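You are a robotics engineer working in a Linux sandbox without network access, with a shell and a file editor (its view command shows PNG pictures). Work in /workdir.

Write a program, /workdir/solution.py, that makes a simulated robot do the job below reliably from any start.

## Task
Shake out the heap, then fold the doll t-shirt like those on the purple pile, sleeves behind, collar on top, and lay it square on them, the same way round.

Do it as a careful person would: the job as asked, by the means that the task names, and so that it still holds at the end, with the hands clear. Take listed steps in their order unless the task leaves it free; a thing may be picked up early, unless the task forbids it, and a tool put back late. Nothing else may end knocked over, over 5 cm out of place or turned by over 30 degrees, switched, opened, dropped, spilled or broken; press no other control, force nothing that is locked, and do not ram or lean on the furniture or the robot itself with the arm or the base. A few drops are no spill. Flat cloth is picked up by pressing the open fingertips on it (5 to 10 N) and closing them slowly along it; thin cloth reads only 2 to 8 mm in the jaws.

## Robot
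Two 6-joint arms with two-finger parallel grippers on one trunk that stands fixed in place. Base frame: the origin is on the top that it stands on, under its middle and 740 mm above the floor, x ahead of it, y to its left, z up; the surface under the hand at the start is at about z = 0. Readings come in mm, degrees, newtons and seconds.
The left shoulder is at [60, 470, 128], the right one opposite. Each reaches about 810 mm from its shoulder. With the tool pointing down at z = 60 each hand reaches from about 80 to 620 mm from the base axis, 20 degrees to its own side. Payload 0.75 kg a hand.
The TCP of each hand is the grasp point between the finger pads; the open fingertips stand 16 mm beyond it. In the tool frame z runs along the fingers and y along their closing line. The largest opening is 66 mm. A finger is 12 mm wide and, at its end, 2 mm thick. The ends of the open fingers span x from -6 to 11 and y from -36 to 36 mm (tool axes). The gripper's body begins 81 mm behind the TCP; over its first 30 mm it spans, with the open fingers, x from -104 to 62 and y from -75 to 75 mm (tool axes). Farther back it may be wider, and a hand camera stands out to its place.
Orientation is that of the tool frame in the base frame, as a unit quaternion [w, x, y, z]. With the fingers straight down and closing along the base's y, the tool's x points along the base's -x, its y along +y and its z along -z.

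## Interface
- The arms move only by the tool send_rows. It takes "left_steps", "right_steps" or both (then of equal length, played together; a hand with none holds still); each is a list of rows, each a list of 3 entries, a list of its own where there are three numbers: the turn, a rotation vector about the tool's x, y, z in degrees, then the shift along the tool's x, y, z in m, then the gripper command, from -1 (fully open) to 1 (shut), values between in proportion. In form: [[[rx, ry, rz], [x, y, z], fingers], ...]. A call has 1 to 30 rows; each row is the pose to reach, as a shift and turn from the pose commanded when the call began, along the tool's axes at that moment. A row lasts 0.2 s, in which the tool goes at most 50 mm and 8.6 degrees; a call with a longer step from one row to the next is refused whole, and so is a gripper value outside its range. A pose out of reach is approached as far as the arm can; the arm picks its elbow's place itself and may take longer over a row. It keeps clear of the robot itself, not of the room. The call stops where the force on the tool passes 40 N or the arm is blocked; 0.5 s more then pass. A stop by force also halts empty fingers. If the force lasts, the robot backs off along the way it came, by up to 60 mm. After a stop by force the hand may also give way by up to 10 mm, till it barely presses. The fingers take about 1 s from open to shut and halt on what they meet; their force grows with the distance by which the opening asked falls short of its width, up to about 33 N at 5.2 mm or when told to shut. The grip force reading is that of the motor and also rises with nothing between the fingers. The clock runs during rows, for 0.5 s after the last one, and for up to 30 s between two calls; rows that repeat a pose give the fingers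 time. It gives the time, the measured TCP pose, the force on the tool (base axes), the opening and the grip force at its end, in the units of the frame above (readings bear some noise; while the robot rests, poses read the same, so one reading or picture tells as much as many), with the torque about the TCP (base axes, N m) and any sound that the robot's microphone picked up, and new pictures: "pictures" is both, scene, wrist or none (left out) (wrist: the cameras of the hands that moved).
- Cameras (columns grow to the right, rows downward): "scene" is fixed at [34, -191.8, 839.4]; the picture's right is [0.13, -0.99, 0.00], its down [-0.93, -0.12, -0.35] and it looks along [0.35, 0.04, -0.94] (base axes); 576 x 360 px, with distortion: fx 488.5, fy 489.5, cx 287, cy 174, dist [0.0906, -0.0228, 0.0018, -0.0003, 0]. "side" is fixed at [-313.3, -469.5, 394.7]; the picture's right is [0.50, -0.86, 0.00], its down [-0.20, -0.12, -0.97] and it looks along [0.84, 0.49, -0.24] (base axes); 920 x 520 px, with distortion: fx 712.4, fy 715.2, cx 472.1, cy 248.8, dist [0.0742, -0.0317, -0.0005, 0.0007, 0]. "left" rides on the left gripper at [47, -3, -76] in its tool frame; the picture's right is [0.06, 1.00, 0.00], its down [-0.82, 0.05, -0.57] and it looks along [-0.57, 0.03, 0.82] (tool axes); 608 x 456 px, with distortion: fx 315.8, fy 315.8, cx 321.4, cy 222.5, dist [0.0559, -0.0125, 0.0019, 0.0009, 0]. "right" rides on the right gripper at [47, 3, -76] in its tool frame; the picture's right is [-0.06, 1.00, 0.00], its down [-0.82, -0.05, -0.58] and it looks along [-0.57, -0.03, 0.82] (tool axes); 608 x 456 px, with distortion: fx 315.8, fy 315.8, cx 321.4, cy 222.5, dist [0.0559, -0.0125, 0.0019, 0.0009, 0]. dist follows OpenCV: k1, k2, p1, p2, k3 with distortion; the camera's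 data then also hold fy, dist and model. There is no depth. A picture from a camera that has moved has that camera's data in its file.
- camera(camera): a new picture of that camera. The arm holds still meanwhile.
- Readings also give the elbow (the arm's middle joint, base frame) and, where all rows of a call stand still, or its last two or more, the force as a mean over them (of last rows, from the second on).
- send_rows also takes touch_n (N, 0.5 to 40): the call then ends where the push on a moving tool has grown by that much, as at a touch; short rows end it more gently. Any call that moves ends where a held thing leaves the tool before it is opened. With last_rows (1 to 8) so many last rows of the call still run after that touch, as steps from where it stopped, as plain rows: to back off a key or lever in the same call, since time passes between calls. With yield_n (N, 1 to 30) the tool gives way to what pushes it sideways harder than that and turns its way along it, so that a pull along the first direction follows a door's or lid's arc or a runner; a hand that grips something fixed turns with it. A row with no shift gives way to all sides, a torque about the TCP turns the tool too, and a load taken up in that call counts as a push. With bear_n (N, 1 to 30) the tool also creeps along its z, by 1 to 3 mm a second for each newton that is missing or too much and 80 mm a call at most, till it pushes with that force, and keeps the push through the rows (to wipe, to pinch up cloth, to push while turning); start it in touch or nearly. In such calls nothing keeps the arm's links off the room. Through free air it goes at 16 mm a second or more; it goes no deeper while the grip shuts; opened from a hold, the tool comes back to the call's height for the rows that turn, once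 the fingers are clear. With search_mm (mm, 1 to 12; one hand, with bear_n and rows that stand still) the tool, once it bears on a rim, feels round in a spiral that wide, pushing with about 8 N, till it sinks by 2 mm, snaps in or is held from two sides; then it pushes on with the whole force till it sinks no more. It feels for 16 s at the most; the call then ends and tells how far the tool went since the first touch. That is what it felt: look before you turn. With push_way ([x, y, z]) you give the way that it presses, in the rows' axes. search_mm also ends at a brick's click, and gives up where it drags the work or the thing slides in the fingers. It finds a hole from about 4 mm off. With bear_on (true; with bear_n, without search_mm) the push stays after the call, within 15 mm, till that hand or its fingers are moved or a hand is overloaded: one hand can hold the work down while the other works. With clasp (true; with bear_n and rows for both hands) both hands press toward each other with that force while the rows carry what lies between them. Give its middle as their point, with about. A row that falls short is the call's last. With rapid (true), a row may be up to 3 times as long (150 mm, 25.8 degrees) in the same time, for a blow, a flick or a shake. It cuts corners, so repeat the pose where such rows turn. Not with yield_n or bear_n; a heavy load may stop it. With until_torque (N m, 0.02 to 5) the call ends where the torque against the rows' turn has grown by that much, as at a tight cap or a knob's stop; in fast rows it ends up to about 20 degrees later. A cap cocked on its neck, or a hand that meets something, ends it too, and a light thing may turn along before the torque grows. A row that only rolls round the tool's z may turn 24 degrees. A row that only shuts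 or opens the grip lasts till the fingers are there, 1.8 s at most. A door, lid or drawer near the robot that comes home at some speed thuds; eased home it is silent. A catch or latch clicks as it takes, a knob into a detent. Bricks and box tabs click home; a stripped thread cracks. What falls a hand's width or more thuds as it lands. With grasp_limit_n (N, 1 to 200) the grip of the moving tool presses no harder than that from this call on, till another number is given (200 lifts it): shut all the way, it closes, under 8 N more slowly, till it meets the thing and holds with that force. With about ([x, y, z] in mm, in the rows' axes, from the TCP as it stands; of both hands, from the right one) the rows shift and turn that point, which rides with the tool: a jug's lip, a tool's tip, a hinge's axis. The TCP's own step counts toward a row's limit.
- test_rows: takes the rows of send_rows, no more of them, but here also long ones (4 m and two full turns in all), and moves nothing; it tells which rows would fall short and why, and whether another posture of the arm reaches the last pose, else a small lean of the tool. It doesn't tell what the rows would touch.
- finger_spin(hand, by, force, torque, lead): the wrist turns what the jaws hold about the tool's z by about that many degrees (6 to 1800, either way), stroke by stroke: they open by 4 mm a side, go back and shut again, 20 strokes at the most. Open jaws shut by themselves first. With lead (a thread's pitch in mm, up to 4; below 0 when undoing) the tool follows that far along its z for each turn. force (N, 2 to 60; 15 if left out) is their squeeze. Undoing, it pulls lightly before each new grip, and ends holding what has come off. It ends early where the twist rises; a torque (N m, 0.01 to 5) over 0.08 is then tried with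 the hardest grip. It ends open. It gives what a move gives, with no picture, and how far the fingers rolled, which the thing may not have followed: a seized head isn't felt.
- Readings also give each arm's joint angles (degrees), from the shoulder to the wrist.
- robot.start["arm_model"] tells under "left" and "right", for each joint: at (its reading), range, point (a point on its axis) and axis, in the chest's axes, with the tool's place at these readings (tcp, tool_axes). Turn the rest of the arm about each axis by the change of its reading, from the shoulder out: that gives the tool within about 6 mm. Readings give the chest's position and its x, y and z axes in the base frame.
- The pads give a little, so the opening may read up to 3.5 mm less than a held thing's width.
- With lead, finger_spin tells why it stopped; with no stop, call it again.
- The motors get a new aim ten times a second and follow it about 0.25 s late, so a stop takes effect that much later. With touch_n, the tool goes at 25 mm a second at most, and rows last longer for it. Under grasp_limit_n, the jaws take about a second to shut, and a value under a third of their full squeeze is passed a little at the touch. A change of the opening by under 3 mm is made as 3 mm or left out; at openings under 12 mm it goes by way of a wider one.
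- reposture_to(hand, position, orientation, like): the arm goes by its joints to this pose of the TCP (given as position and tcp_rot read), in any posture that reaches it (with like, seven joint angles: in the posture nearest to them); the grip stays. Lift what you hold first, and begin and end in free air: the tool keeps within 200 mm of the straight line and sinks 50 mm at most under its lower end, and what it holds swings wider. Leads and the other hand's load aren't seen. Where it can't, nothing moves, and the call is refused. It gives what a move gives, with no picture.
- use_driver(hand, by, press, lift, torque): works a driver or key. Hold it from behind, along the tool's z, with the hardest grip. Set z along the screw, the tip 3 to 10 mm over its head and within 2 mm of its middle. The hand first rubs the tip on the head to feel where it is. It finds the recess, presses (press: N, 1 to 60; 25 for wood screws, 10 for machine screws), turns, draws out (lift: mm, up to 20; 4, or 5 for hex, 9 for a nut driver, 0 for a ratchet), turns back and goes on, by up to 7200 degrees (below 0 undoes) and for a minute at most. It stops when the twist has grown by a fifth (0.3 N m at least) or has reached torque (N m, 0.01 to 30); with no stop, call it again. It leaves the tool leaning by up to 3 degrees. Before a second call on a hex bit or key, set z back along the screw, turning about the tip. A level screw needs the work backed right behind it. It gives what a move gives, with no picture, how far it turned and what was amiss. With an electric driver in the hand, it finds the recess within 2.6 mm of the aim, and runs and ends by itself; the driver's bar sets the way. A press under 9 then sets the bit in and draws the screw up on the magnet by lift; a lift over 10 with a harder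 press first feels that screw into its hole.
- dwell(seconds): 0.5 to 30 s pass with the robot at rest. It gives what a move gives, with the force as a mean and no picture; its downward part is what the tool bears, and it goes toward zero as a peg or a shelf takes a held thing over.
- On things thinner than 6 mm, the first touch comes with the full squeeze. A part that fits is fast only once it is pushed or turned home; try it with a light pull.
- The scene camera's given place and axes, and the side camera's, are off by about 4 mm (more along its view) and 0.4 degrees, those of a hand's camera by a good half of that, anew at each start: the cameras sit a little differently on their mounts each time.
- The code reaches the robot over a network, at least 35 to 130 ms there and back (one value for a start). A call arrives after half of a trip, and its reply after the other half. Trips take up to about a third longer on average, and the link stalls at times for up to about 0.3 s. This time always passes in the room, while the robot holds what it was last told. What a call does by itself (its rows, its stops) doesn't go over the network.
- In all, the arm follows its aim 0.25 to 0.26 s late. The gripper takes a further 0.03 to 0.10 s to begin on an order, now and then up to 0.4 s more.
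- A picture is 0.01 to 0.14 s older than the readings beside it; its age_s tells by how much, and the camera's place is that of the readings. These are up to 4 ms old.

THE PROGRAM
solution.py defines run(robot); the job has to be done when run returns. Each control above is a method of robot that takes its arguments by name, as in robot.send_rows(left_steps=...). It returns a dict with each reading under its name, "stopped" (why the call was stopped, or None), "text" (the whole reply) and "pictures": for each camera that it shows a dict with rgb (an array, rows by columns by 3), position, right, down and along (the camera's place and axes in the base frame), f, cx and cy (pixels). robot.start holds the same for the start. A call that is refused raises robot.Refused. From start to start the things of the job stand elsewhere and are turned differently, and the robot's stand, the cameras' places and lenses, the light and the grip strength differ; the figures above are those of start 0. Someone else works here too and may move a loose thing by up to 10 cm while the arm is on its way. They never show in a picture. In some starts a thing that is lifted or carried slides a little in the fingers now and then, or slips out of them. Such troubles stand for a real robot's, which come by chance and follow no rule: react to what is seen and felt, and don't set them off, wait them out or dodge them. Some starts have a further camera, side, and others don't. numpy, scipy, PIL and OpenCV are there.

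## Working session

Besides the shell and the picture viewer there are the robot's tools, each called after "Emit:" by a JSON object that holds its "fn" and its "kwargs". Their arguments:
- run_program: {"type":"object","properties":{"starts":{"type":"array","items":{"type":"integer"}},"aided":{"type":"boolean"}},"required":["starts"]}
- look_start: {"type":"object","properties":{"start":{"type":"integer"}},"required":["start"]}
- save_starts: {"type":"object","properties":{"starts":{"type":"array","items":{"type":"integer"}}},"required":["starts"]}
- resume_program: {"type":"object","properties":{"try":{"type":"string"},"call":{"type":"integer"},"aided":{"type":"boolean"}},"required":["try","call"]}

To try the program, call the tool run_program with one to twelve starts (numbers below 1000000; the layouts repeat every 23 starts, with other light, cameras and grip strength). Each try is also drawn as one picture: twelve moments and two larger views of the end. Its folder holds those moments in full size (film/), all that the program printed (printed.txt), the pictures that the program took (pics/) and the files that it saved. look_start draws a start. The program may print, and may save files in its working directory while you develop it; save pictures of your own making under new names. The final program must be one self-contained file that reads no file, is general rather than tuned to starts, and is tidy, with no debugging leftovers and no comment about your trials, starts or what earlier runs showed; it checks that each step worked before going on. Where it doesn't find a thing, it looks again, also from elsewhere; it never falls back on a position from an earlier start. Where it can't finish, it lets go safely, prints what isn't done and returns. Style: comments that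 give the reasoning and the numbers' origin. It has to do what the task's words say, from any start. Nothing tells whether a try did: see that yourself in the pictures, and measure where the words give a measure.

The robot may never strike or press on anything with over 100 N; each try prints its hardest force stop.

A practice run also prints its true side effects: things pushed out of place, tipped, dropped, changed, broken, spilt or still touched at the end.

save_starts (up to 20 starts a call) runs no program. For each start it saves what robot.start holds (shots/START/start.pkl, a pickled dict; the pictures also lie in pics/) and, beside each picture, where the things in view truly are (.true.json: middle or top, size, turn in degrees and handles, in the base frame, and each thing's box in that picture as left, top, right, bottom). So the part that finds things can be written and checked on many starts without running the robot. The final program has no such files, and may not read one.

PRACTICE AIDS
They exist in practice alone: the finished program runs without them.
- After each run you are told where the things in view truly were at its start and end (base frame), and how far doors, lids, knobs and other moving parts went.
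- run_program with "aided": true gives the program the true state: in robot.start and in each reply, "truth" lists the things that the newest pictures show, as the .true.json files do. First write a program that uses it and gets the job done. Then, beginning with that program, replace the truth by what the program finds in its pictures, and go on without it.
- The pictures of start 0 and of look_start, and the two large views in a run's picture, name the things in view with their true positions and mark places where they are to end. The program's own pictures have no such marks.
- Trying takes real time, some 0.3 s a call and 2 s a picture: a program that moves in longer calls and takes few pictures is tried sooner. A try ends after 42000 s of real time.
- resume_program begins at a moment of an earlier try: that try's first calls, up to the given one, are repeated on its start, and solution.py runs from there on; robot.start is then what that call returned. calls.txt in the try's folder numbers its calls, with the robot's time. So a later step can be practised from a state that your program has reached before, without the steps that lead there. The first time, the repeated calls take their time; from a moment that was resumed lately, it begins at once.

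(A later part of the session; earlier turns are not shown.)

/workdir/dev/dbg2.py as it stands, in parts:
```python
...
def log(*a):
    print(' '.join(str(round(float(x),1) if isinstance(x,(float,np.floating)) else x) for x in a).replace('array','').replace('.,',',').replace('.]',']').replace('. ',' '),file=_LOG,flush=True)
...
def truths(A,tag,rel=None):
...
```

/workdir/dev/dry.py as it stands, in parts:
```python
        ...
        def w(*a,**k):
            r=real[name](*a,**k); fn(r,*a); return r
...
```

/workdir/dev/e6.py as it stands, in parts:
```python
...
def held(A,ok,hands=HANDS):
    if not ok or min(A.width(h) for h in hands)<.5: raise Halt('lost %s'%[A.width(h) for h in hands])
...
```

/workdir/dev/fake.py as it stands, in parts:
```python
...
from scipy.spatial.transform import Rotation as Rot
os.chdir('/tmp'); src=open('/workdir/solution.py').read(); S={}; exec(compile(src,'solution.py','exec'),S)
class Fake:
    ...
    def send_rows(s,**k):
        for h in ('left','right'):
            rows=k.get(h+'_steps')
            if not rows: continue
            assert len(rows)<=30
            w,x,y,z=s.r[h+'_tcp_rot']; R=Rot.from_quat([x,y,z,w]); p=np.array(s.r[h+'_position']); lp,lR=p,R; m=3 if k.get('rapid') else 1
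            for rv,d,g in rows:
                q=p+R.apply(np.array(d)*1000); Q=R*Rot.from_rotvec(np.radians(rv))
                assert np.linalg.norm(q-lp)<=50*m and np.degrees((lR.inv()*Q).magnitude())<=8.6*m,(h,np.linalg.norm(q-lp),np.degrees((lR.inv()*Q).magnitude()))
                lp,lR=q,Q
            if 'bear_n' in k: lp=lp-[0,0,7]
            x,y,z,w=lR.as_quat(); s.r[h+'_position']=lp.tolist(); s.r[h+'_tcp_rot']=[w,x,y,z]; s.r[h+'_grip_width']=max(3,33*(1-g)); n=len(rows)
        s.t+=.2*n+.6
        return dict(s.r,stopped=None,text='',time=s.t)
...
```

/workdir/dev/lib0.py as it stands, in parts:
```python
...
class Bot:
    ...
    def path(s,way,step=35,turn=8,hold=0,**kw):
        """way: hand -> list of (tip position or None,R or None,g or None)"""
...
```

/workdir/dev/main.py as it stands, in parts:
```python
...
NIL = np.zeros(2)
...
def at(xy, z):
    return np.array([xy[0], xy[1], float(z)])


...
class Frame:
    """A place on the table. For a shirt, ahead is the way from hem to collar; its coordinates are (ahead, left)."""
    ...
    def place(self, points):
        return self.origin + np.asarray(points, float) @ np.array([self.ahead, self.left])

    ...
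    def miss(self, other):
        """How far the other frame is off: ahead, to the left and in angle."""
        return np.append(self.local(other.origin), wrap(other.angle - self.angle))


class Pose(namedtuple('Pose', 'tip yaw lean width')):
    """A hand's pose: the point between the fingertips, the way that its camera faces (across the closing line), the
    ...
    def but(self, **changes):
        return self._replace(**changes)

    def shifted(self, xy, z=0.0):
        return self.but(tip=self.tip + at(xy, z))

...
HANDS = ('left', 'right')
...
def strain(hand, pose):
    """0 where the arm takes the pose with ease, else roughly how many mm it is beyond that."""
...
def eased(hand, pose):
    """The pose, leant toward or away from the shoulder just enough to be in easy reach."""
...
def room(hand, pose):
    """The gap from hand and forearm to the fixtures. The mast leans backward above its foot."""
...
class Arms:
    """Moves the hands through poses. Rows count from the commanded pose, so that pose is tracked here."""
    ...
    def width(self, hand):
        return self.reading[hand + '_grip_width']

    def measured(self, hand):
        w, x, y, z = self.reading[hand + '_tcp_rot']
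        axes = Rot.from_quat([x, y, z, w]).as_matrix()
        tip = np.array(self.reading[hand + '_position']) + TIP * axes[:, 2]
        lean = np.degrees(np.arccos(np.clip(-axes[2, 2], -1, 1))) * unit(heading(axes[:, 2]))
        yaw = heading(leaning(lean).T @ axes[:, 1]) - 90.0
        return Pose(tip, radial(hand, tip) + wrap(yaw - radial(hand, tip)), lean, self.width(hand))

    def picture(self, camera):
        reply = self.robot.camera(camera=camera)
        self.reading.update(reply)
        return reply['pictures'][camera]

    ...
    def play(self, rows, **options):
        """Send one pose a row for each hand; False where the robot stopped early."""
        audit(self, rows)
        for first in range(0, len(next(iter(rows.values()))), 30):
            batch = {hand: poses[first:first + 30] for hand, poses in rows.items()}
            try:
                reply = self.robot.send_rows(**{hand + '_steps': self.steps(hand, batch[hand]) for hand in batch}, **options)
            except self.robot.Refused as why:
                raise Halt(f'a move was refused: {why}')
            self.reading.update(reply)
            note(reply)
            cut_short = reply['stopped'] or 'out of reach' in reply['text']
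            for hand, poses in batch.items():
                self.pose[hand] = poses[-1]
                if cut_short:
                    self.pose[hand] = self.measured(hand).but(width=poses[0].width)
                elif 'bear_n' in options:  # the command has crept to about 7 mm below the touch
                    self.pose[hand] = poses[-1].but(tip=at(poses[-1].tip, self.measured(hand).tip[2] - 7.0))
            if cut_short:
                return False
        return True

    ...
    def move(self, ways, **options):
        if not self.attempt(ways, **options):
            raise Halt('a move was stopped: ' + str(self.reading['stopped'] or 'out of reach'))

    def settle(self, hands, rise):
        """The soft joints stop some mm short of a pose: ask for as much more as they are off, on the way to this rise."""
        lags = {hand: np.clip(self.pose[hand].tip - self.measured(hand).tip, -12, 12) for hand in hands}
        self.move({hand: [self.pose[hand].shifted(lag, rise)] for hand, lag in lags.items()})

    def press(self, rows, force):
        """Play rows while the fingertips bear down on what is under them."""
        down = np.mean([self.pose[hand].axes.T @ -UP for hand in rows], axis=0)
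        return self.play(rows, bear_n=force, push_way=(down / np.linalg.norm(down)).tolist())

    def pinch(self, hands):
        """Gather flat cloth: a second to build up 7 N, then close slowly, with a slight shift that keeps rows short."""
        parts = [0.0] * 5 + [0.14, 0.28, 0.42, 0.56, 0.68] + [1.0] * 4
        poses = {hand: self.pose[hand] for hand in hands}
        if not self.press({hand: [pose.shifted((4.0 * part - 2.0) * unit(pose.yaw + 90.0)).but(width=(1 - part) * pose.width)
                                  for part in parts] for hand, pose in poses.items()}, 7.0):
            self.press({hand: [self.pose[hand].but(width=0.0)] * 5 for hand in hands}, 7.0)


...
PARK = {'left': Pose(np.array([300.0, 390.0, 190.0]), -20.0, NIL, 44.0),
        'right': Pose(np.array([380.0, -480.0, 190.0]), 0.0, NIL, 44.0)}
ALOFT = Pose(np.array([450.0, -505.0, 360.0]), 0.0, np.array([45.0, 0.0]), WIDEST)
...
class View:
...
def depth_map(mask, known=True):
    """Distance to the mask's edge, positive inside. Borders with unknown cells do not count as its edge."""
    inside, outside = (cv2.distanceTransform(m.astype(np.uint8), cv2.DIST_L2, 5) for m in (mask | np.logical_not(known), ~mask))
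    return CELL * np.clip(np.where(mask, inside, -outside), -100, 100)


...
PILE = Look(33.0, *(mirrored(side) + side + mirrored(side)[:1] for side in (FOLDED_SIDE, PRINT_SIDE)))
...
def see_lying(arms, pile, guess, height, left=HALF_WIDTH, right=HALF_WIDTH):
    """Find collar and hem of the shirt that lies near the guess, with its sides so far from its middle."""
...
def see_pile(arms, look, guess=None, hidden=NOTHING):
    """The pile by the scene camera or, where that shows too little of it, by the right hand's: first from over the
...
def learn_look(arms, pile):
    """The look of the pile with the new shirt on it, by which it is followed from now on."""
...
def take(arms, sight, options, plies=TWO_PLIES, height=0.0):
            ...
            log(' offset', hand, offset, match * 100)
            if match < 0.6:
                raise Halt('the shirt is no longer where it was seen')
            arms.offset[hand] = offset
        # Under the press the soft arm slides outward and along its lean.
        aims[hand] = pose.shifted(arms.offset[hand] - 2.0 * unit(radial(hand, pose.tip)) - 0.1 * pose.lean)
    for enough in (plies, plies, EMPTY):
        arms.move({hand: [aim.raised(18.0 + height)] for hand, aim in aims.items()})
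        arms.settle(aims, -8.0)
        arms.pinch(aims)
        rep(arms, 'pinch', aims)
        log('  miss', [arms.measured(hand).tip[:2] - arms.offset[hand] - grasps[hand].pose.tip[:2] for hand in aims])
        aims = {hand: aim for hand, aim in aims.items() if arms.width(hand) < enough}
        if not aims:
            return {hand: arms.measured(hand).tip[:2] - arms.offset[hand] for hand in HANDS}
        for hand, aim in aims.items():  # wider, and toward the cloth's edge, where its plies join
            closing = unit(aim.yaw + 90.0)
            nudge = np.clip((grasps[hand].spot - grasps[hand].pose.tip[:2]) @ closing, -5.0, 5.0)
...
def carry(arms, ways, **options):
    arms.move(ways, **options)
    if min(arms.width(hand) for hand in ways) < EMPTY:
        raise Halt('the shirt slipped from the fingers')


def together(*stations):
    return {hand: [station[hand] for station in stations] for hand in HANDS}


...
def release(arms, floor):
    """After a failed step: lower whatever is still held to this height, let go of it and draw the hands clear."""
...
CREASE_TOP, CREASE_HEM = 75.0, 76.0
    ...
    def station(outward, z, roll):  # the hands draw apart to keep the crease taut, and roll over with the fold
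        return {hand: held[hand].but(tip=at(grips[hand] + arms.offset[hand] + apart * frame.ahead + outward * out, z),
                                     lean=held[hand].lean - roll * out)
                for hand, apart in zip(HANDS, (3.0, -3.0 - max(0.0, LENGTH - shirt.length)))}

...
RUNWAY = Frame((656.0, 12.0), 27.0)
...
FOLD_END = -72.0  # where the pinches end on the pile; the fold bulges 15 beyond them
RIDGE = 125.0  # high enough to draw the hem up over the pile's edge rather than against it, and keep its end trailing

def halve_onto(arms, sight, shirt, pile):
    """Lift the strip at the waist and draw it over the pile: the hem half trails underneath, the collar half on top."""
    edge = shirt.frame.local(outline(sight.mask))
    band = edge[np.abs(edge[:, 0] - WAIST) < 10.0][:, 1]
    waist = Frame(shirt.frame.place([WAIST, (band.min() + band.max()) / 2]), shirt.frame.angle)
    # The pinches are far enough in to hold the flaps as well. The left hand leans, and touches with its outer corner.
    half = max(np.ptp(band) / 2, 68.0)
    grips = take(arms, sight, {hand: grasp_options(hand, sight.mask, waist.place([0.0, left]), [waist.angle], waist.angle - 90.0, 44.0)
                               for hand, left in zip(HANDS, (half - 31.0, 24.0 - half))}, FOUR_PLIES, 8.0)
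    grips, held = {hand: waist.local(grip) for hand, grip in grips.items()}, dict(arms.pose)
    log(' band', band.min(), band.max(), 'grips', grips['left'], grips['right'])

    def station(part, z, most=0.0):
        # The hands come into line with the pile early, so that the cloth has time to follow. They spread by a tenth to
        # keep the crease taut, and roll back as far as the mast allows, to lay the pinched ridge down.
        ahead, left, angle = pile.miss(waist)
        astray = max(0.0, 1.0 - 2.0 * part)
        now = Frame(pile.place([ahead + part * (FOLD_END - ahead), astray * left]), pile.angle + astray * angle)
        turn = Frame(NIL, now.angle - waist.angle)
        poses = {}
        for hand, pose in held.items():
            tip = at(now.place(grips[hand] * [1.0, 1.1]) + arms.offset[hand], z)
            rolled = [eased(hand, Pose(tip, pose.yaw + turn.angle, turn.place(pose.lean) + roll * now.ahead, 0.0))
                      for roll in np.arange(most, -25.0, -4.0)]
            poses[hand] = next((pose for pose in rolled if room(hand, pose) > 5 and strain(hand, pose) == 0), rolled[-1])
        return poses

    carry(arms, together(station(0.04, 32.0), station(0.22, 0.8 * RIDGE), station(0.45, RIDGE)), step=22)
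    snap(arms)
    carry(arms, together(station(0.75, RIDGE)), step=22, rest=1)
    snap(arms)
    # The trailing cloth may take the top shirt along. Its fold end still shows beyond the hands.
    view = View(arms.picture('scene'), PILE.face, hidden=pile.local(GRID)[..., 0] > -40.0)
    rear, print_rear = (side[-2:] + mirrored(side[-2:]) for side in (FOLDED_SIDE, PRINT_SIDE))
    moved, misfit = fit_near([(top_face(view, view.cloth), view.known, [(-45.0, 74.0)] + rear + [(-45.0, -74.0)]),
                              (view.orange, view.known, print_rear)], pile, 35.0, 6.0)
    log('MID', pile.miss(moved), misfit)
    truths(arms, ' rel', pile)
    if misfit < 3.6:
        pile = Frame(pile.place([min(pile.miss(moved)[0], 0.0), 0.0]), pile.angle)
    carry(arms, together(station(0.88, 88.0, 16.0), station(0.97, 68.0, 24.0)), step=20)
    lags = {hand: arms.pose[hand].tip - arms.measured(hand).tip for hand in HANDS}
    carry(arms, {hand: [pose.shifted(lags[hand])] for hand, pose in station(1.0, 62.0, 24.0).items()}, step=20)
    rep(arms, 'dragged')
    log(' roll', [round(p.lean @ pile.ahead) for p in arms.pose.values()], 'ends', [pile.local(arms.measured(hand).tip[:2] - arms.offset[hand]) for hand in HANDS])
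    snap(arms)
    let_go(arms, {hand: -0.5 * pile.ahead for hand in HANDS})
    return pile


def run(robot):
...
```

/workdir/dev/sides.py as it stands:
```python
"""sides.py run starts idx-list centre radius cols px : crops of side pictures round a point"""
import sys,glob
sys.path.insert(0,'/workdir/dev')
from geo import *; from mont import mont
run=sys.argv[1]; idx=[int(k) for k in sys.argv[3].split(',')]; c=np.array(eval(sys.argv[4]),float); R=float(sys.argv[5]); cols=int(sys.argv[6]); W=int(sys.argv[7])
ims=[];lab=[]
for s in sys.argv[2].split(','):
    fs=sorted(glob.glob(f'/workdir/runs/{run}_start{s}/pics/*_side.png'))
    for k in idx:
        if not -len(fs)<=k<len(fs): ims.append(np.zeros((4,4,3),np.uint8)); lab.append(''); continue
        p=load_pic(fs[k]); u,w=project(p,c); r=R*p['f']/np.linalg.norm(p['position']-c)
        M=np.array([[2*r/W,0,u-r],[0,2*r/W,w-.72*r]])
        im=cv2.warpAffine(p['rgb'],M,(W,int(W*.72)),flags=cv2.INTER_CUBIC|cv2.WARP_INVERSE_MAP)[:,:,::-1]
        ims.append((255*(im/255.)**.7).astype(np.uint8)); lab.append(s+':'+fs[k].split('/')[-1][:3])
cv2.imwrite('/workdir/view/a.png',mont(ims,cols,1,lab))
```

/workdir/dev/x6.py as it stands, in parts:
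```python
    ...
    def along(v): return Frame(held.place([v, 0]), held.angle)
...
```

```bash
cd /workdir && cp dev/main.py dev/main_032.py && python3 - <<'E'
s=open('dev/main.py').read()
def sub(a,b,n=1):
    global s
    assert s.count(a)==n,(a,s.count(a)); s=s.replace(a,b)
sub("""            for hand, poses in batch.items():
                self.pose[hand] = poses[-1]
                if cut_short:
                    self.pose[hand] = self.measured(hand).but(width=poses[0].width)
                elif 'bear_n' in options:  # the command has crept to about 7 mm below the touch
                    self.pose[hand] = poses[-1].but(tip=at(poses[-1].tip, self.measured(hand).tip[2] - 7.0))
""","""            for hand, poses in batch.items():
                began, self.pose[hand] = self.pose[hand], poses[-1]
                if cut_short:
                    self.pose[hand] = self.measured(hand).but(width=poses[0].width)
                elif 'bear_n' in options:  # the command has crept along its way to about 7 mm below the touch
                    way = began.axes @ options['push_way']
                    self.pose[hand] = poses[-1].but(tip=poses[-1].tip - way * (self.lag(hand)[2] + 7.0) / way[2])
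""")
sub('''    def settle(self, hands, rise):
        """The soft joints stop some mm short of a pose: ask for as much more as they are off, on the way to this rise."""
        lags = {hand: np.clip(self.pose[hand].tip - self.measured(hand).tip, -12, 12) for hand in hands}
        self.move({hand: [self.pose[hand].shifted(lag, rise)] for hand, lag in lags.items()})
''','''    def lag(self, hand):
        return self.pose[hand].tip - self.measured(hand).tip

    def allowing(self, ways):
        """The soft joints sag and trail by up to 15 mm: these ways with as much added as the hands are now off."""
        return {hand: [pose.but(tip=pose.tip + np.clip(self.lag(hand), -30, 30)) for pose in way] for hand, way in ways.items()}
''')
sub("""        arms.settle(aims, -8.0)
""","""        arms.move({hand: [aim.shifted(np.clip(arms.lag(hand), -12, 12), 10.0 + height)] for hand, aim in aims.items()})
""")
sub("""        parts = [0.0] * 5 + [0.14, 0.28, 0.42, 0.56, 0.68] + [1.0] * 4
        poses""","""        for hand in hands:  # one at a time, as a call has one way to press for both
            self.press({hand: [self.pose[hand]] * 5}, 7.0)
        parts = [0.0, 0.0, 0.14, 0.28, 0.42, 0.56, 0.68] + [1.0] * 4
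        poses""")
sub("zip(HANDS, (half - 31.0, 24.0 - half))","zip(HANDS, (half - 21.0, 17.0 - half))")
a=s.index("    def station(part, z, most=0.0):"); b=s.index("    # The trailing cloth may take the top shirt along.")
s=s[:a]+'''    def station(part, z, most=0.0):
        # The hands come into line with the pile early, so that the cloth has time to follow. They roll back as far as
        # the mast allows, to lay the pinched ridge down.
        ahead, left, angle = pile.miss(waist)
        astray = max(0.0, 1.0 - 2.0 * part)
        now = Frame(pile.place([ahead + part * (FOLD_END - ahead), astray * left]), pile.angle + astray * angle)
        turn = Frame(NIL, now.angle - waist.angle)
        poses = {}
        for hand, pose in held.items():
            tip = at(now.place(grips[hand]) + arms.offset[hand], z)
            rolled = [eased(hand, Pose(tip, pose.yaw + turn.angle, turn.place(pose.lean) + roll * now.ahead, 0.0))
                      for roll in np.arange(most, -25.0, -4.0)]
            poses[hand] = next((pose for pose in rolled if room(hand, pose) > 5 and strain(hand, pose) == 0), rolled[-1])
        return poses

    def span():
        return (arms.measured('left').tip - arms.measured('right').tip)[:2] @ waist.left

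    def go(*stations):
        carry(arms, arms.allowing(together(*stations)), step=22)
        log('  at', span(), [(arms.measured(hand).tip - stations[-1][hand].tip, arms.lag(hand), arms.width(hand)) for hand in HANDS])

    first = span()
    carry(arms, together(station(0.04, 45.0)), step=22)
    snap(arms)
    for k in range(5):
        log('  spread', 6 * k, span() - first, [(np.array(arms.reading[hand + '_contact_force'])[:2] @ waist.left, arms.width(hand)) for hand in HANDS])
        if k < 4:
            carry(arms, {hand: [arms.pose[hand].shifted(side * 3.0 * waist.left)] for hand, side in zip(HANDS, (1, -1))}, rest=2)
    snap(arms)
    for hand, side in zip(HANDS, (1, -1)):
        grips[hand][1] += side * (span() - first) / 2
    go(station(0.22, 0.8 * RIDGE))
    go(station(0.45, RIDGE))
    snap(arms)
    go(station(0.75, RIDGE))
    snap(arms)
'''+s[b:]
sub("""    carry(arms, together(station(0.88, 88.0, 16.0), station(0.97, 68.0, 24.0)), step=20)
    lags = {hand: arms.pose[hand].tip - arms.measured(hand).tip for hand in HANDS}
    carry(arms, {hand: [pose.shifted(lags[hand])] for hand, pose in station(1.0, 62.0, 24.0).items()}, step=20)
""","""    go(station(0.88, 88.0, 16.0), station(0.96, 68.0, 24.0))
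    go(station(1.0, 60.0, 24.0))
""")
sub("RIDGE = 125.0","RIDGE = 122.0")
open('dev/main.py','w').write(s)
E
cat > dev/mk.py <<'E'
import sys,re,ast
s=open('/workdir/dev/main.py').read()
if sys.argv[1]=='dev': s=s.replace('#DEBUG\n',open('/workdir/dev/dbg2.py').read())
else: s=''.join(l for l in s.replace('\n#DEBUG\n','').splitlines(True) if not re.match(r'\s*(log|rep|snap|audit|note|truths)\(',l))
for extra in sys.argv[2:]: s+='\n\n'+open(f'/workdir/dev/{extra}.py').read()
ast.parse(s); open('/workdir/solution.py','w').write(s); print(len(s.splitlines()),'lines')
E
cat > dev/e_halve.py <<'E'
def snap(A):
    try: A.picture('side')
    except Exception as e: pass
def run(robot):
    arms=Arms(robot); arms.pose={'left':PARK['left'],'right':eased('right',ALOFT)}
    log('start',arms.lag('left'),arms.lag('right'))
    try:
        pile=Frame(RUNWAY.place([-338-114.,0]),27)
        sight,shirt=see_lying(arms,pile,RUNWAY,8.0,CREASE_HEM,CREASE_HEM)
        pile=see_pile(arms,PILE,pile,depth_map(sight.mask)>-12)
        pile=halve_onto(arms,sight,shirt,pile)
        look=learn_look(arms,pile)
        truths(arms,'LAID'); truths(arms,' rel',pile)
        snap(arms)
    except Halt as why:
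        log('HALT',why); release(arms,60.)
E
grep -n "def truths" -A14 dev/dbg2.py | head -3; python3 dev/mk.py dev; python3 dev/dry.py v 3 | sed -n '/BROUGHT/,/STACK/p' | cut -c1-220 | head -40
```

```text
8:def truths(A,tag,rel=None):
9-    T=things(A)
10-    P=sorted([t for t in T if 'folded' in t['name']],key=lambda t:-t['centre'][2]); P=[Frame(t['centre'][:2],t['yaw']+90) for t in P]
1048 lines
BROUGHT 1.0 [ 3 -2  0] 127.8
 grasp [('left', ([466, -17]), -64, ([ 16, -31])), ('right', ([ 517, -120]), -64, ([-2,  4]))]
 offset right [6 2] 100.0
pinch t=138.6 | l [463 -12  11] e=[-2  3  7] w=3 | r [ 524 -119   11] e=[ 2 -3  7] w=3
  miss [([-1,  6]), ([ 0, -1])]
pinch t=147.4 | l [463 -12  11] e=[-3  5  7] w=3 | r [ 524 -119   11] e=[ 3 -6  7] w=3
  miss [([-1,  6]), ([ 0, -1])]
pinch t=156.2 | l [463 -12  11] e=[-4  7  7] w=3 | r [ 524 -119   11] e=[ 4 -8  7] w=3
  miss [([-1,  6]), ([ 0, -1])]
 band -77.1 76.7 grips [ 2 61] [  0 -61]
  spread 0 17.4 [(np.float64(-0.1347257239153686), 3), (np.float64(-0.13331995366212684), 3)]
  spread 6 23.4 [(np.float64(-0.1347257239153686), 3), (np.float64(-0.13331995366212684), 3)]
  spread 12 29.4 [(np.float64(-0.1347257239153686), 3), (np.float64(-0.13331995366212684), 3)]
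  spread 18 35.4 [(np.float64(-0.1347257239153686), 3), (np.float64(-0.13331995366212684), 3)]
  spread 24 41.4 [(np.float64(-0.1347257239153686), 3), (np.float64(-0.13331995366212684), 3)]
  at 164.0 [(([0, 0, 0]), ([ 4, -7, -7]), 3), (([0, 0, 0]), ([-4,  8, -7]), 3)]
  at 164.0 [(([0, 0, 0]), ([ 4, -7, -7]), 3), (([0, 0, 0]), ([-4,  8, -7]), 3)]
  at 164.0 [(([-0, -0,  0]), ([ 4, -7, -7]), 3), (([-0, -0,  0]), ([-4,  8, -7]), 3)]
MID [55  5 -6] 4.0
  at 164.0 [(([-0, -0,  0]), ([ 4, -7, -7]), 3), (([-0, -0,  0]), ([-4,  8, -7]), 3)]
  at 164.0 [(([-0,  0,  0]), ([ 4, -7, -7]), 3), (([-0, -0,  0]), ([-4,  8, -7]), 3)]
dragged t=169.2 | l [ 151 -147   60] e=[-4  7  7] w=3 | r [ 230 -290   60] e=[ 4 -8  7] w=3
 roll [8, 12] ends [([-70,  82]), ([-72, -82])]
  plan 556.3 [(3, 166, -33), (3, 97, 14)]
 down t=180.4 | r [203 -84  23] e=[ 4 -8  7] w=66.0
  z 15.3
  z 15.0
  z 15.0
   tilt 25.0 flip 180.0 to [ 291 -347] -6.7
  plan 230.7 [(3, 96, 13)]
 down t=195.2 | r [ 285 -233   23] e=[ 4 -8  7] w=66.0
  z 15.3
  z 15.0
   tilt 25.0 flip 180.0 to [ 301 -444] 8.0
BROUGHT 1.1 [ 8 -2 -1] 203.4
```

```bash
cd /workdir && python3 - <<'E'
s=open('dev/fake.py').read()
s=s.replace("s.t=0\n","s.t=0; s.c={h:np.array(s.r[h+'_position']) for h in ('left','right')}\n",1)
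s=s.replace("p=np.array(s.r[h+'_position']); lp","p=s.c[h]; lp")
s=s.replace("""            if 'bear_n' in k: lp=lp-[0,0,7]
""","""            tz=(lp+16*lR.apply([0,0,1]))[2]
            if 'bear_n' in k: w=R.apply(k['push_way']); lp=lp-w*(tz+5)/w[2]; tz=-5
            s.c[h]=lp; lp=lp+[0,0,max(0,2-tz)]
""")
open('dev/fake.py','w').write(s)
E
python3 dev/dry.py v 3 | sed -n '/BROUGHT/,/STACK/p' | cut -c1-160 | grep -v spread | head -16; python3 dev/mk.py dev e_halve
```

```text
BROUGHT 1.0 [ 3 -2  0] 128.0
 grasp [('left', ([466, -17]), -64, ([ 16, -31])), ('right', ([ 517, -120]), -64, ([-2,  4]))]
 offset right [6 2] 100.0
pinch t=138.8 | l [463 -12   2] e=[0 0 7] w=3 | r [ 524 -119    2] e=[0 0 7] w=3
  miss [([-1,  6]), ([ 0, -1])]
pinch t=147.6 | l [463 -12   2] e=[0 0 7] w=3 | r [ 524 -119    2] e=[0 0 7] w=3
  miss [([-1,  6]), ([ 0, -1])]
pinch t=156.4 | l [463 -12   2] e=[0 0 7] w=3 | r [ 524 -119    2] e=[0 0 7] w=3
  miss [([-1,  6]), ([ 0, -1])]
 band -77.1 76.7 grips [ 2 61] [  0 -61]
  at 146.6 [(([ 0, -0,  0]), ([ 0,  0, -0]), 3), (([0, 0, 0]), ([ 0,  0, -0]), 3)]
  at 146.6 [(([ 0, -0,  0]), ([ 0,  0, -0]), 3), (([0, 0, 0]), ([ 0,  0, -0]), 3)]
  at 146.6 [(([-0, -0,  0]), ([ 0,  0, -0]), 3), (([ 0, -0,  0]), ([ 0,  0, -0]), 3)]
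MID [55  5 -6] 4.0
  at 146.6 [(([-0, -0,  0]), ([ 0,  0, -0]), 3), (([-0, -0,  0]), ([ 0,  0, -0]), 3)]
  at 146.6 [(([-0,  0,  0]), ([ 0,  0, -0]), 3), (([-0, -0,  0]), ([ 0,  0, -0]), 3)]
1066 lines
```

Emit:
{"fn": "resume_program", "kwargs": {"try": "032_start118", "call": 88, "aided": true}}

```text
start 118: the program ran to its end; ended at 240 s after 45 calls; force stops 1, the hardest at 40 N; side effects: doll pile was pushed out of place; picture: runs/033_start118/film.png
truly, at the start (base frame, mm): purple doll t-shirt middle [383.0, -135.0, 21.0], its own corners (two of the hem, then the upper outer ends) [[299.0, -189.0, 2.0], [351.0, -192.0, 21.0], [444.0, -242.0, 3.0], [380.0, -35.0, 1.0]], the middle of its top edge [455.0, -192.0, 8.0], 27% lying open; blue eye middle [314.0, 353.0, 64.0], turned -90.0 degrees; blue eye middle [314.0, 317.0, 64.0], turned -90.0 degrees; leaflet middle [589.0, 335.0, 133.0], turned -90.0 degrees; folded doll t-shirt middle [301.0, -444.0, 30.0], turned -82.0 degrees; folded doll t-shirt middle [311.0, -435.0, 10.0], turned -85.0 degrees; scrap tray middle [235.0, 200.0, 11.0], turned -86.0 degrees
truly, at the end (base frame, mm): purple doll t-shirt middle [250.0, -184.0, 49.0], its own corners (two of the hem, then the upper outer ends) [[259.0, -54.0, 2.0], [336.0, -197.0, 49.0], [285.0, -173.0, 45.0], [313.0, -175.0, 49.0]], the middle of its top edge [343.0, -185.0, 47.0], 34% lying open; blue eye middle [314.0, 353.0, 64.0], turned -90.0 degrees; blue eye middle [314.0, 317.0, 64.0], turned -90.0 degrees; scrap tray middle [235.0, 200.0, 11.0], turned -86.0 degrees; leaflet middle [589.0, 335.0, 133.0], turned -90.0 degrees
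```

```bash
ls -t /workdir/runs | head -3
```

```text
033_start118
032_start125
032_start103
```

```bash
cd /workdir && sed -E "s/np.float64//g; s/([0-9]\.[0-9])[0-9]+/\1/g; s/ +/ /g; s/\[ /[/g; s/, /,/g" runs/033_start118/log.txt | cut -c1-260; python3 dev/sides.py 033 118 0,1,2,3,4,5 "(340,-140,60)" 230 3 500
```

```text
start [6 0 -3] [2 0 4]
LOOK oc [[319,-103,2],[358,-184,2],[563,-7,1],[585,-64,13]] neck [639,-2,2] open 54.0 top 21.0
 fill [672 -53] [-8 10] 0.9
lying [648 12] 27.0 2.2 | [305 -170] 39.0 3.7 | 28.0 387.5
PILE [259 -171] 18.0 3.0 0.9
 grasp [('left',([457,-20]),-62,([16,-31])),('right',([509,-117]),-62,([-5,9]))]
 offset right [2 -16] 95.9
pinch t=202.8 | l [456 -27 1] e=[-7 -9 7] w=4.9 | r [515 -129 -1] e=[3 0 7] w=4.5
 miss [([-2,-6]),([5,4])]
pinch t=212.4 | l [456 -26 0] e=[-2 -11 7] w=2.1 | r [514 -129 -1] e=[-1 4 7] w=7.3
 miss [([-2,-6]),([3,4])]
pinch t=220.3 | l [450 -27 2] e=[-5 -15 7] w=2.1
 miss [([-7,-6])]
 band -65.5 81.6 grips [-9 50] [5 -55]
 spread 0 -1.9 [((-0.7),2.1),((1.7),6.6)]
 spread 6 -2.1 [((-17.6),2.1),((1.6),6.6)]
 spread 12 4.0 [((-17.7),2.1),((1.7),6.6)]
 spread 18 10.1 [((-17.4),2.1),((2.7),6.6)]
 spread 24 16.3 [((-17.2),2.1),((1.1),6.6)]
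 at 137.7 [(([2,0,-4]),([1,3,26]),2.1),(([4,1,3]),([3,-4,15]),6.6)]
 at 138.9 [(([-1,-0,-4]),([2,3,30]),2.1),(([0,-2,5]),([3,-3,10]),6.6)]
 at 137.9 [(([-1,1,0]),([3,2,30]),2.1),(([0,1,4]),([3,-3,6]),6.6)]
MID [0 0 0] 2.0
 true rel [([-7,-12,1]),([-1,-9,-1])]
 at 133.8 [(([4,-0,16]),([-1,2,14]),2.1),(([1,2,6]),([2,-5,-0]),6.6)]
 at 133.5 [(([4,-2,6]),([-5,4,8]),2.1),(([-0,-0,0]),([2,-5,-0]),6.6)]
dragged t=233.9 | l [167 -143 66] e=[5 -4 -8] w=2.1 | r [216 -268 60] e=[-2 5 0] w=6.6
 roll [16,14] ends [([-78,55]),([-68,-63])]
STACK [[-76,78],[-85,22],[-87,-54],[-83,-68],[-18,-85],[50,-88],[77,-68],[78,-14],[93,23],[74,75],[64,76],[48,100],[45,122],[39,124],[-19,97],[-65,85],[-76,78]]
LAID {'name': 'purple doll t-shirt','centre': [250.0,-184.0,49.0],'corners': [[160.0,-125.0,46.0],[198.0,-277.0,59.0],[340.0,-259.0,40.0],[265.0,-52.0,9.0]],'top_z': 77.0,'own_corners': [[259.0,-54.0,2.0],[336.0,-197.0,49.0],[285.0,-173.0,45.0],[313.0,-175.0,4
```

View /workdir/view/a.png

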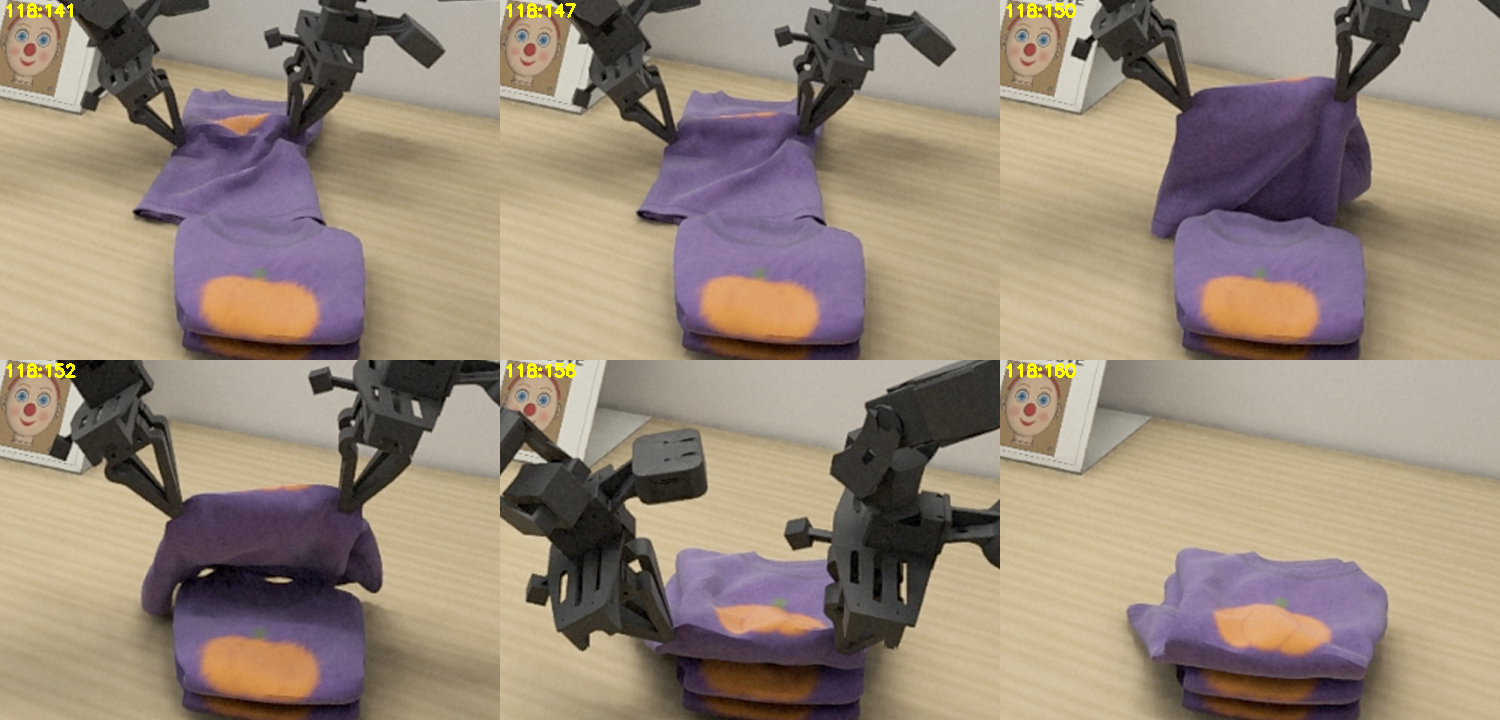

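```bash
cd /workdir; python3 - <<'E'
import glob,re,sys,numpy as np
sys.path.insert(0,'/workdir/dev')
items=[]
for s in (15,103,110,113,114,115,116,118,119,121,122,125):
    d=f'/workdir/runs/032_start{s}'; L=open(d+'/log.txt').read().split('\n')
    looks=[l for l in L if l.startswith('LOOK')]; n=len(looks)
    first=[l for l in L if l.startswith('PILE')]
    items.append(f'032:{s}:{n+1}')
    o=[]
    for l in looks[-2:]:
        oc=np.array(eval(l[l.index('oc')+3:l.index('neck')]))[:,:2]; nk=np.array(eval(l[l.index('neck')+5:l.index('open')]))[:2]
        h=oc[:2].mean(0); a=(nk-h)/np.linalg.norm(nk-h); lf=np.array([-a[1],a[0]])
        o.append(((oc-nk)@np.array([a,lf]).T).round().astype(int).tolist())
    print(s,o[-1],[l for l in L if l.startswith(' from')][0].replace('  ',' '),[l for l in L if l.startswith(' from')][1].replace('  ',' '))
print(','.join(items))
open('/tmp/items','w').write(','.join(items))
E
python3 dev/cmp.py $(cat /tmp/items) 6 1.0 115
```

```text
15 [[-332, 31], [-330, -31], [-87, 17], [-64, -21]]  from [-45 -76] [-331 -79]  from [-48 73] [-326  74]
103 [[-333, 45], [-330, -45], [-88, 9], [-68, -13]]  from [-44 -75] [-333 -73]  from [-48 70] [-333  78]
110 [[-336, 43], [-331, -43], [-73, 14], [-59, -16]]  from [-46 -77] [-323 -77]  from [-42 75] [-329  77]
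113 [[-339, 28], [-312, -28], [-74, 1], [-66, -25]]  from [-45 -75] [-328 -72]  from [-44 77] [-329  77]
114 [[-342, 31], [-333, -31], [-76, 27], [-75, -33]]  from [-43 -76] [-330 -78]  from [-43 72] [-330  76]
115 [[-341, 35], [-335, -35], [-84, 26], [-72, -29]]  from [-45 -76] [-331 -75]  from [-43 71] [-331  75]
116 [[-338, 33], [-328, -33], [-86, 11], [-71, 64]]  from [-46 -75] [-334 -75]  from [-43 72] [-329  76]
118 [[-337, 40], [-332, -40], [-70, 28], [-75, -33]]  from [-45 -73] [-332 -78]  from [-41 73] [-325  73]
119 [[-340, 41], [-335, -41], [-90, 13], [-72, -26]]  from [-43 -74] [-328 -74]  from [-41 75] [-326  76]
121 [[-339, 26], [-331, -26], [-73, 24], [-76, -21]]  from [-45 -74] [-333 -75]  from [-42 73] [-328  78]
122 [[-342, 35], [-334, -35], [-86, 21], [-67, -23]]  from [-46 -76] [-329 -77]  from [-45 71] [-326  77]
125 [[-337, 47], [-338, -47], [-92, 44], [-77, -27]]  from [-46 -74] [-329 -77]  from [-41 70] [-327  77]
032:15:7,032:103:7,032:110:7,032:113:7,032:114:7,032:115:7,032:116:7,032:118:7,032:119:7,032:121:7,032:122:7,032:125:7
032:15:7 [85, 93, 120, 144, 143, 11]; 032:103:7 [150, 144, 137, 147, 152, 155]; 032:110:7 [164, 160, 158, 161, 163, 164]; 032:113:7 [155, 145, 139, 145, 140, 136]; 032:114:7 [149, 143, 144, 145, 147, 148]; 032:115:7 [150, 149, 147, 146, 152, 153]; 032:116:7 [150, 144, 145, 147, 151, 152]; 032:118:7 [154, 146, 145, 147, 150, 156]; 032:119:7 [146, 139, 143, 147, 149, 153]; 032:121:7 [141, 152, 152, 149, 147, 144]; 032:122:7 [149, 146, 146, 147, 149, 148]; 032:125:7 [147, 146, 153, 154, 153, 153]; 
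```

View /workdir/view/a.png

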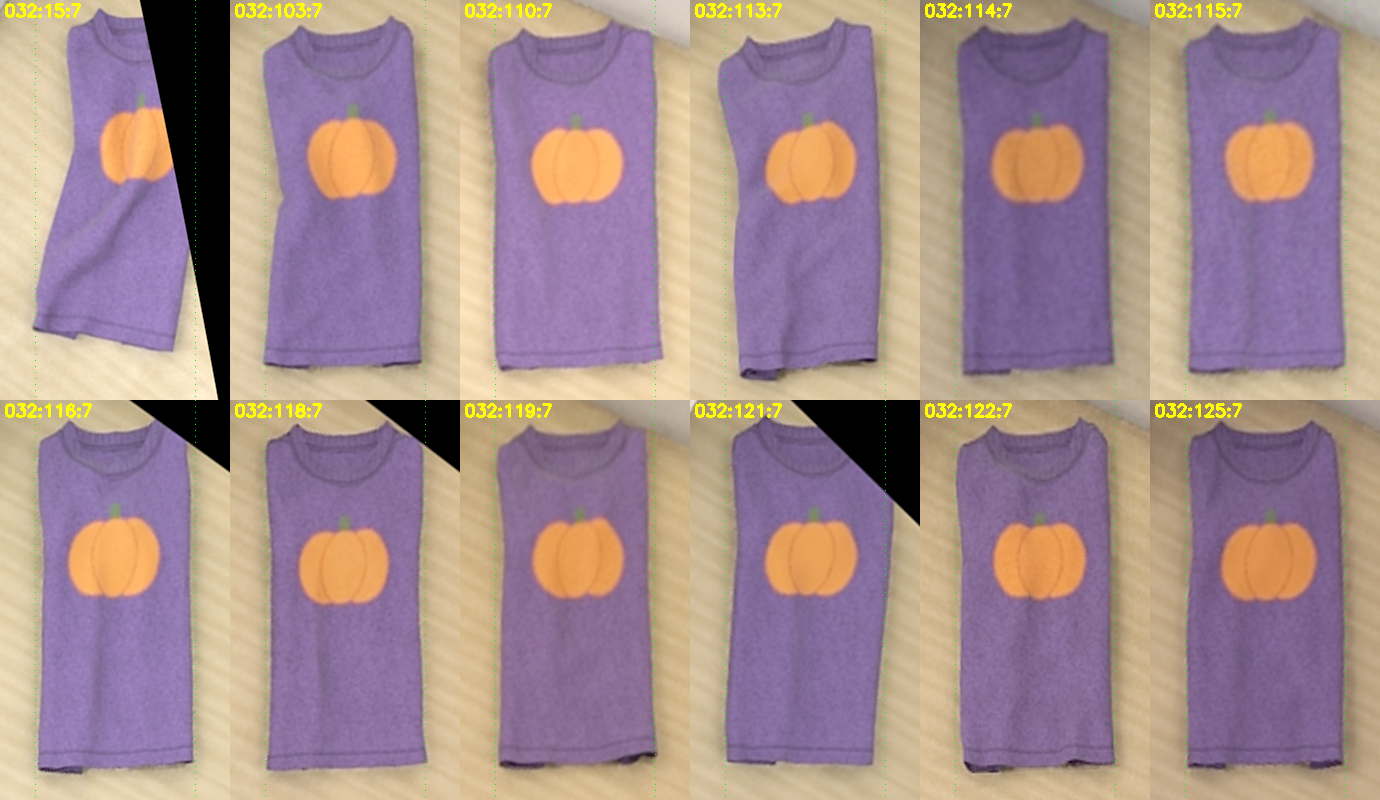

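```bash
cd /workdir && for s in 15 103 110 113 114 115 116 118 119 121 122 125; do echo -n "$s: "; (grep ^slid runs/032_start$s/log.txt | tail -1; grep ^lying runs/032_start$s/log.txt | tail -2; grep "offset left" runs/032_start$s/log.txt | tail -2; grep "offset right" runs/032_start$s/log.txt | tail -2 ) | sed -E "s/ +/ /g; s/\[ /[/g; s/, /,/g; s/t=[0-9.]+ \| //; s/w=[0-9.]+//g; s/offset//; s/\] [0-9]+\.[0-9]$/]/" | tr '\n' ';' | cut -c1-420; echo; done
```

```text
15: slid l [592 -25 22] e=[-9 -9 7]  | r [401 -115 2] e=[-5 0 7] ;lying [361 82] 81.2 2.0 | [268 -243] 72.2 3.2 | 73.9 337.7;lying [641 6] 39.0 1.7 | [343 -149] 26.0 3.4 | 27.4 336.2;  left [-2 -8];  left [2 -8];  right [4 4];  right [-10 24];

103: slid l [592 -27 13] e=[-9 -11 7]  | r [403 -113 3] e=[-3 2 7] ;lying [375 90] 78.0 2.1 | [261 -232] 68.0 2.1 | 70.6 341.5;lying [653 11] 31.0 2.4 | [343 -136] 24.0 2.1 | 25.4 343.1;  left [-8 -10];  left [-6 -8];  right [-8 -4];  right [-6 -4];

110: slid l [597 -18 9] e=[-4 -2 7]  | r [404 -111 4] e=[-2 5 7] ;lying [377 84] 71.4 2.0 | [240 -232] 66.4 4.1 | 66.5 344.2;lying [649 -2] 28.0 3.7 | [339 -143] 24.0 4.6 | 24.4 339.9;  left [12 8];  left [2 12];  right [6 -0];  right [12 -0];

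113: slid l [593 -28 22] e=[-8 -12 7]  | r [404 -112 4] e=[-2 3 7] ;lying [363 86] 82.8 2.1 | [254 -238] 74.8 3.7 | 71.5 341.6;lying [649 -3] 33.0 2.8 | [345 -148] 33.0 4.1 | 25.6 336.6;  left [-10 -6];  left [-6 -2];  right [2 4];  right [2 -0];

114: slid l [600 -21 11] e=[-1 -5 7]  | r [407 -116 2] e=[1 -1 7] ;lying [376 93] 75.4 3.1 | [271 -239] 74.4 3.0 | 72.4 348.4;lying [654 18] 31.0 3.2 | [341 -137] 29.0 2.9 | 26.3 349.1;  left [-4 -0];  left [-2 2];  right [-2 -4];  right [-10 -8];

115: slid l [598 -21 10] e=[-3 -4 7]  | r [400 -116 4] e=[-7 -1 7] ;lying [381 75] 68.0 2.6 | [239 -244] 68.0 2.2 | 65.9 349.3;lying [650 9] 31.0 3.3 | [340 -148] 28.0 2.4 | 26.9 347.5;  left [4 4];  left [2 6];  right [4 -0];  right [2 -0];

116: slid l [595 -24 12] e=[-6 -8 7]  | r [403 -114 1] e=[-4 1 7] ;lying [377 78] 74.5 1.8 | [273 -253] 75.5 2.3 | 72.5 347.0;lying [649 14] 29.0 2.2 | [340 -143] 28.0 1.9 | 26.9 346.4;  left [-4 -4];  left [-0 -2];  right [2 -4];  right [-0 -6];

118: slid l [590 -29 8] e=[-11 -13 7]  | r [401 -114 1] e=[-5 1 7] ;lying [369 93] 72.9 2.0 | [268 -234] 75.9 2.0 | 72.8 342.6;lying [648 12] 27.0 2.2 | [337 -136] 26.0 2.1 | 25.5 344.0;  left [-2 -0];  left [-2 -0];  right [4 -18];  right [-0 -16];

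119: slid l [594 -25 14] e=[-7 -9 7]  | r [403 -118 3] e=[-3 -3 7] ;lying [351 71] 77.2 1.8 | [250 -253] 74.2 1.6 | 72.6 339.2;lying [651 -7] 26.0 2.6 | [345 -147] 28.0 1.8 | 24.6 336.5;  left [4 2];  left [4 4];  right [4 -2];  right [4 -2];

121: slid l [600 -20 9] e=[0 -4 7]  | r [403 -116 3] e=[-3 -1 7] ;lying [372 81] 75.0 2.2 | [255 -247] 67.0 2.9 | 70.3 348.5;lying [659 7] 26.0 2.0 | [348 -142] 27.0 2.2 | 25.7 344.7;  left [-2 -0];  left [-4 6];  right [-2 -2];  right [-4 2];

122: slid l [595 -25 11] e=[-6 -9 7]  | r [403 -114 2] e=[-4 1 7] ;lying [381 88] 74.7 2.0 | [264 -232] 70.7 1.7 | 69.8 341.0;lying [652 5] 26.0 1.9 | [342 -136] 27.0 1.8 | 24.4 340.6;  left [-8 -2];  left [-2 2];  right [-6 -6];  right [-2 -8];

125: slid l [595 -19 13] e=[-6 -2 7]  | r [404 -117 3] e=[-3 -2 7] ;lying [385 97] 69.5 2.2 | [259 -226] 68.5 2.9 | 68.8 346.6;lying [651 12] 24.0 2.6 | [340 -136] 26.0 2.3 | 25.4 343.6;  left [-2 -0];  left [2 -0];  right [-10 -6];  right [-2 -2];
```

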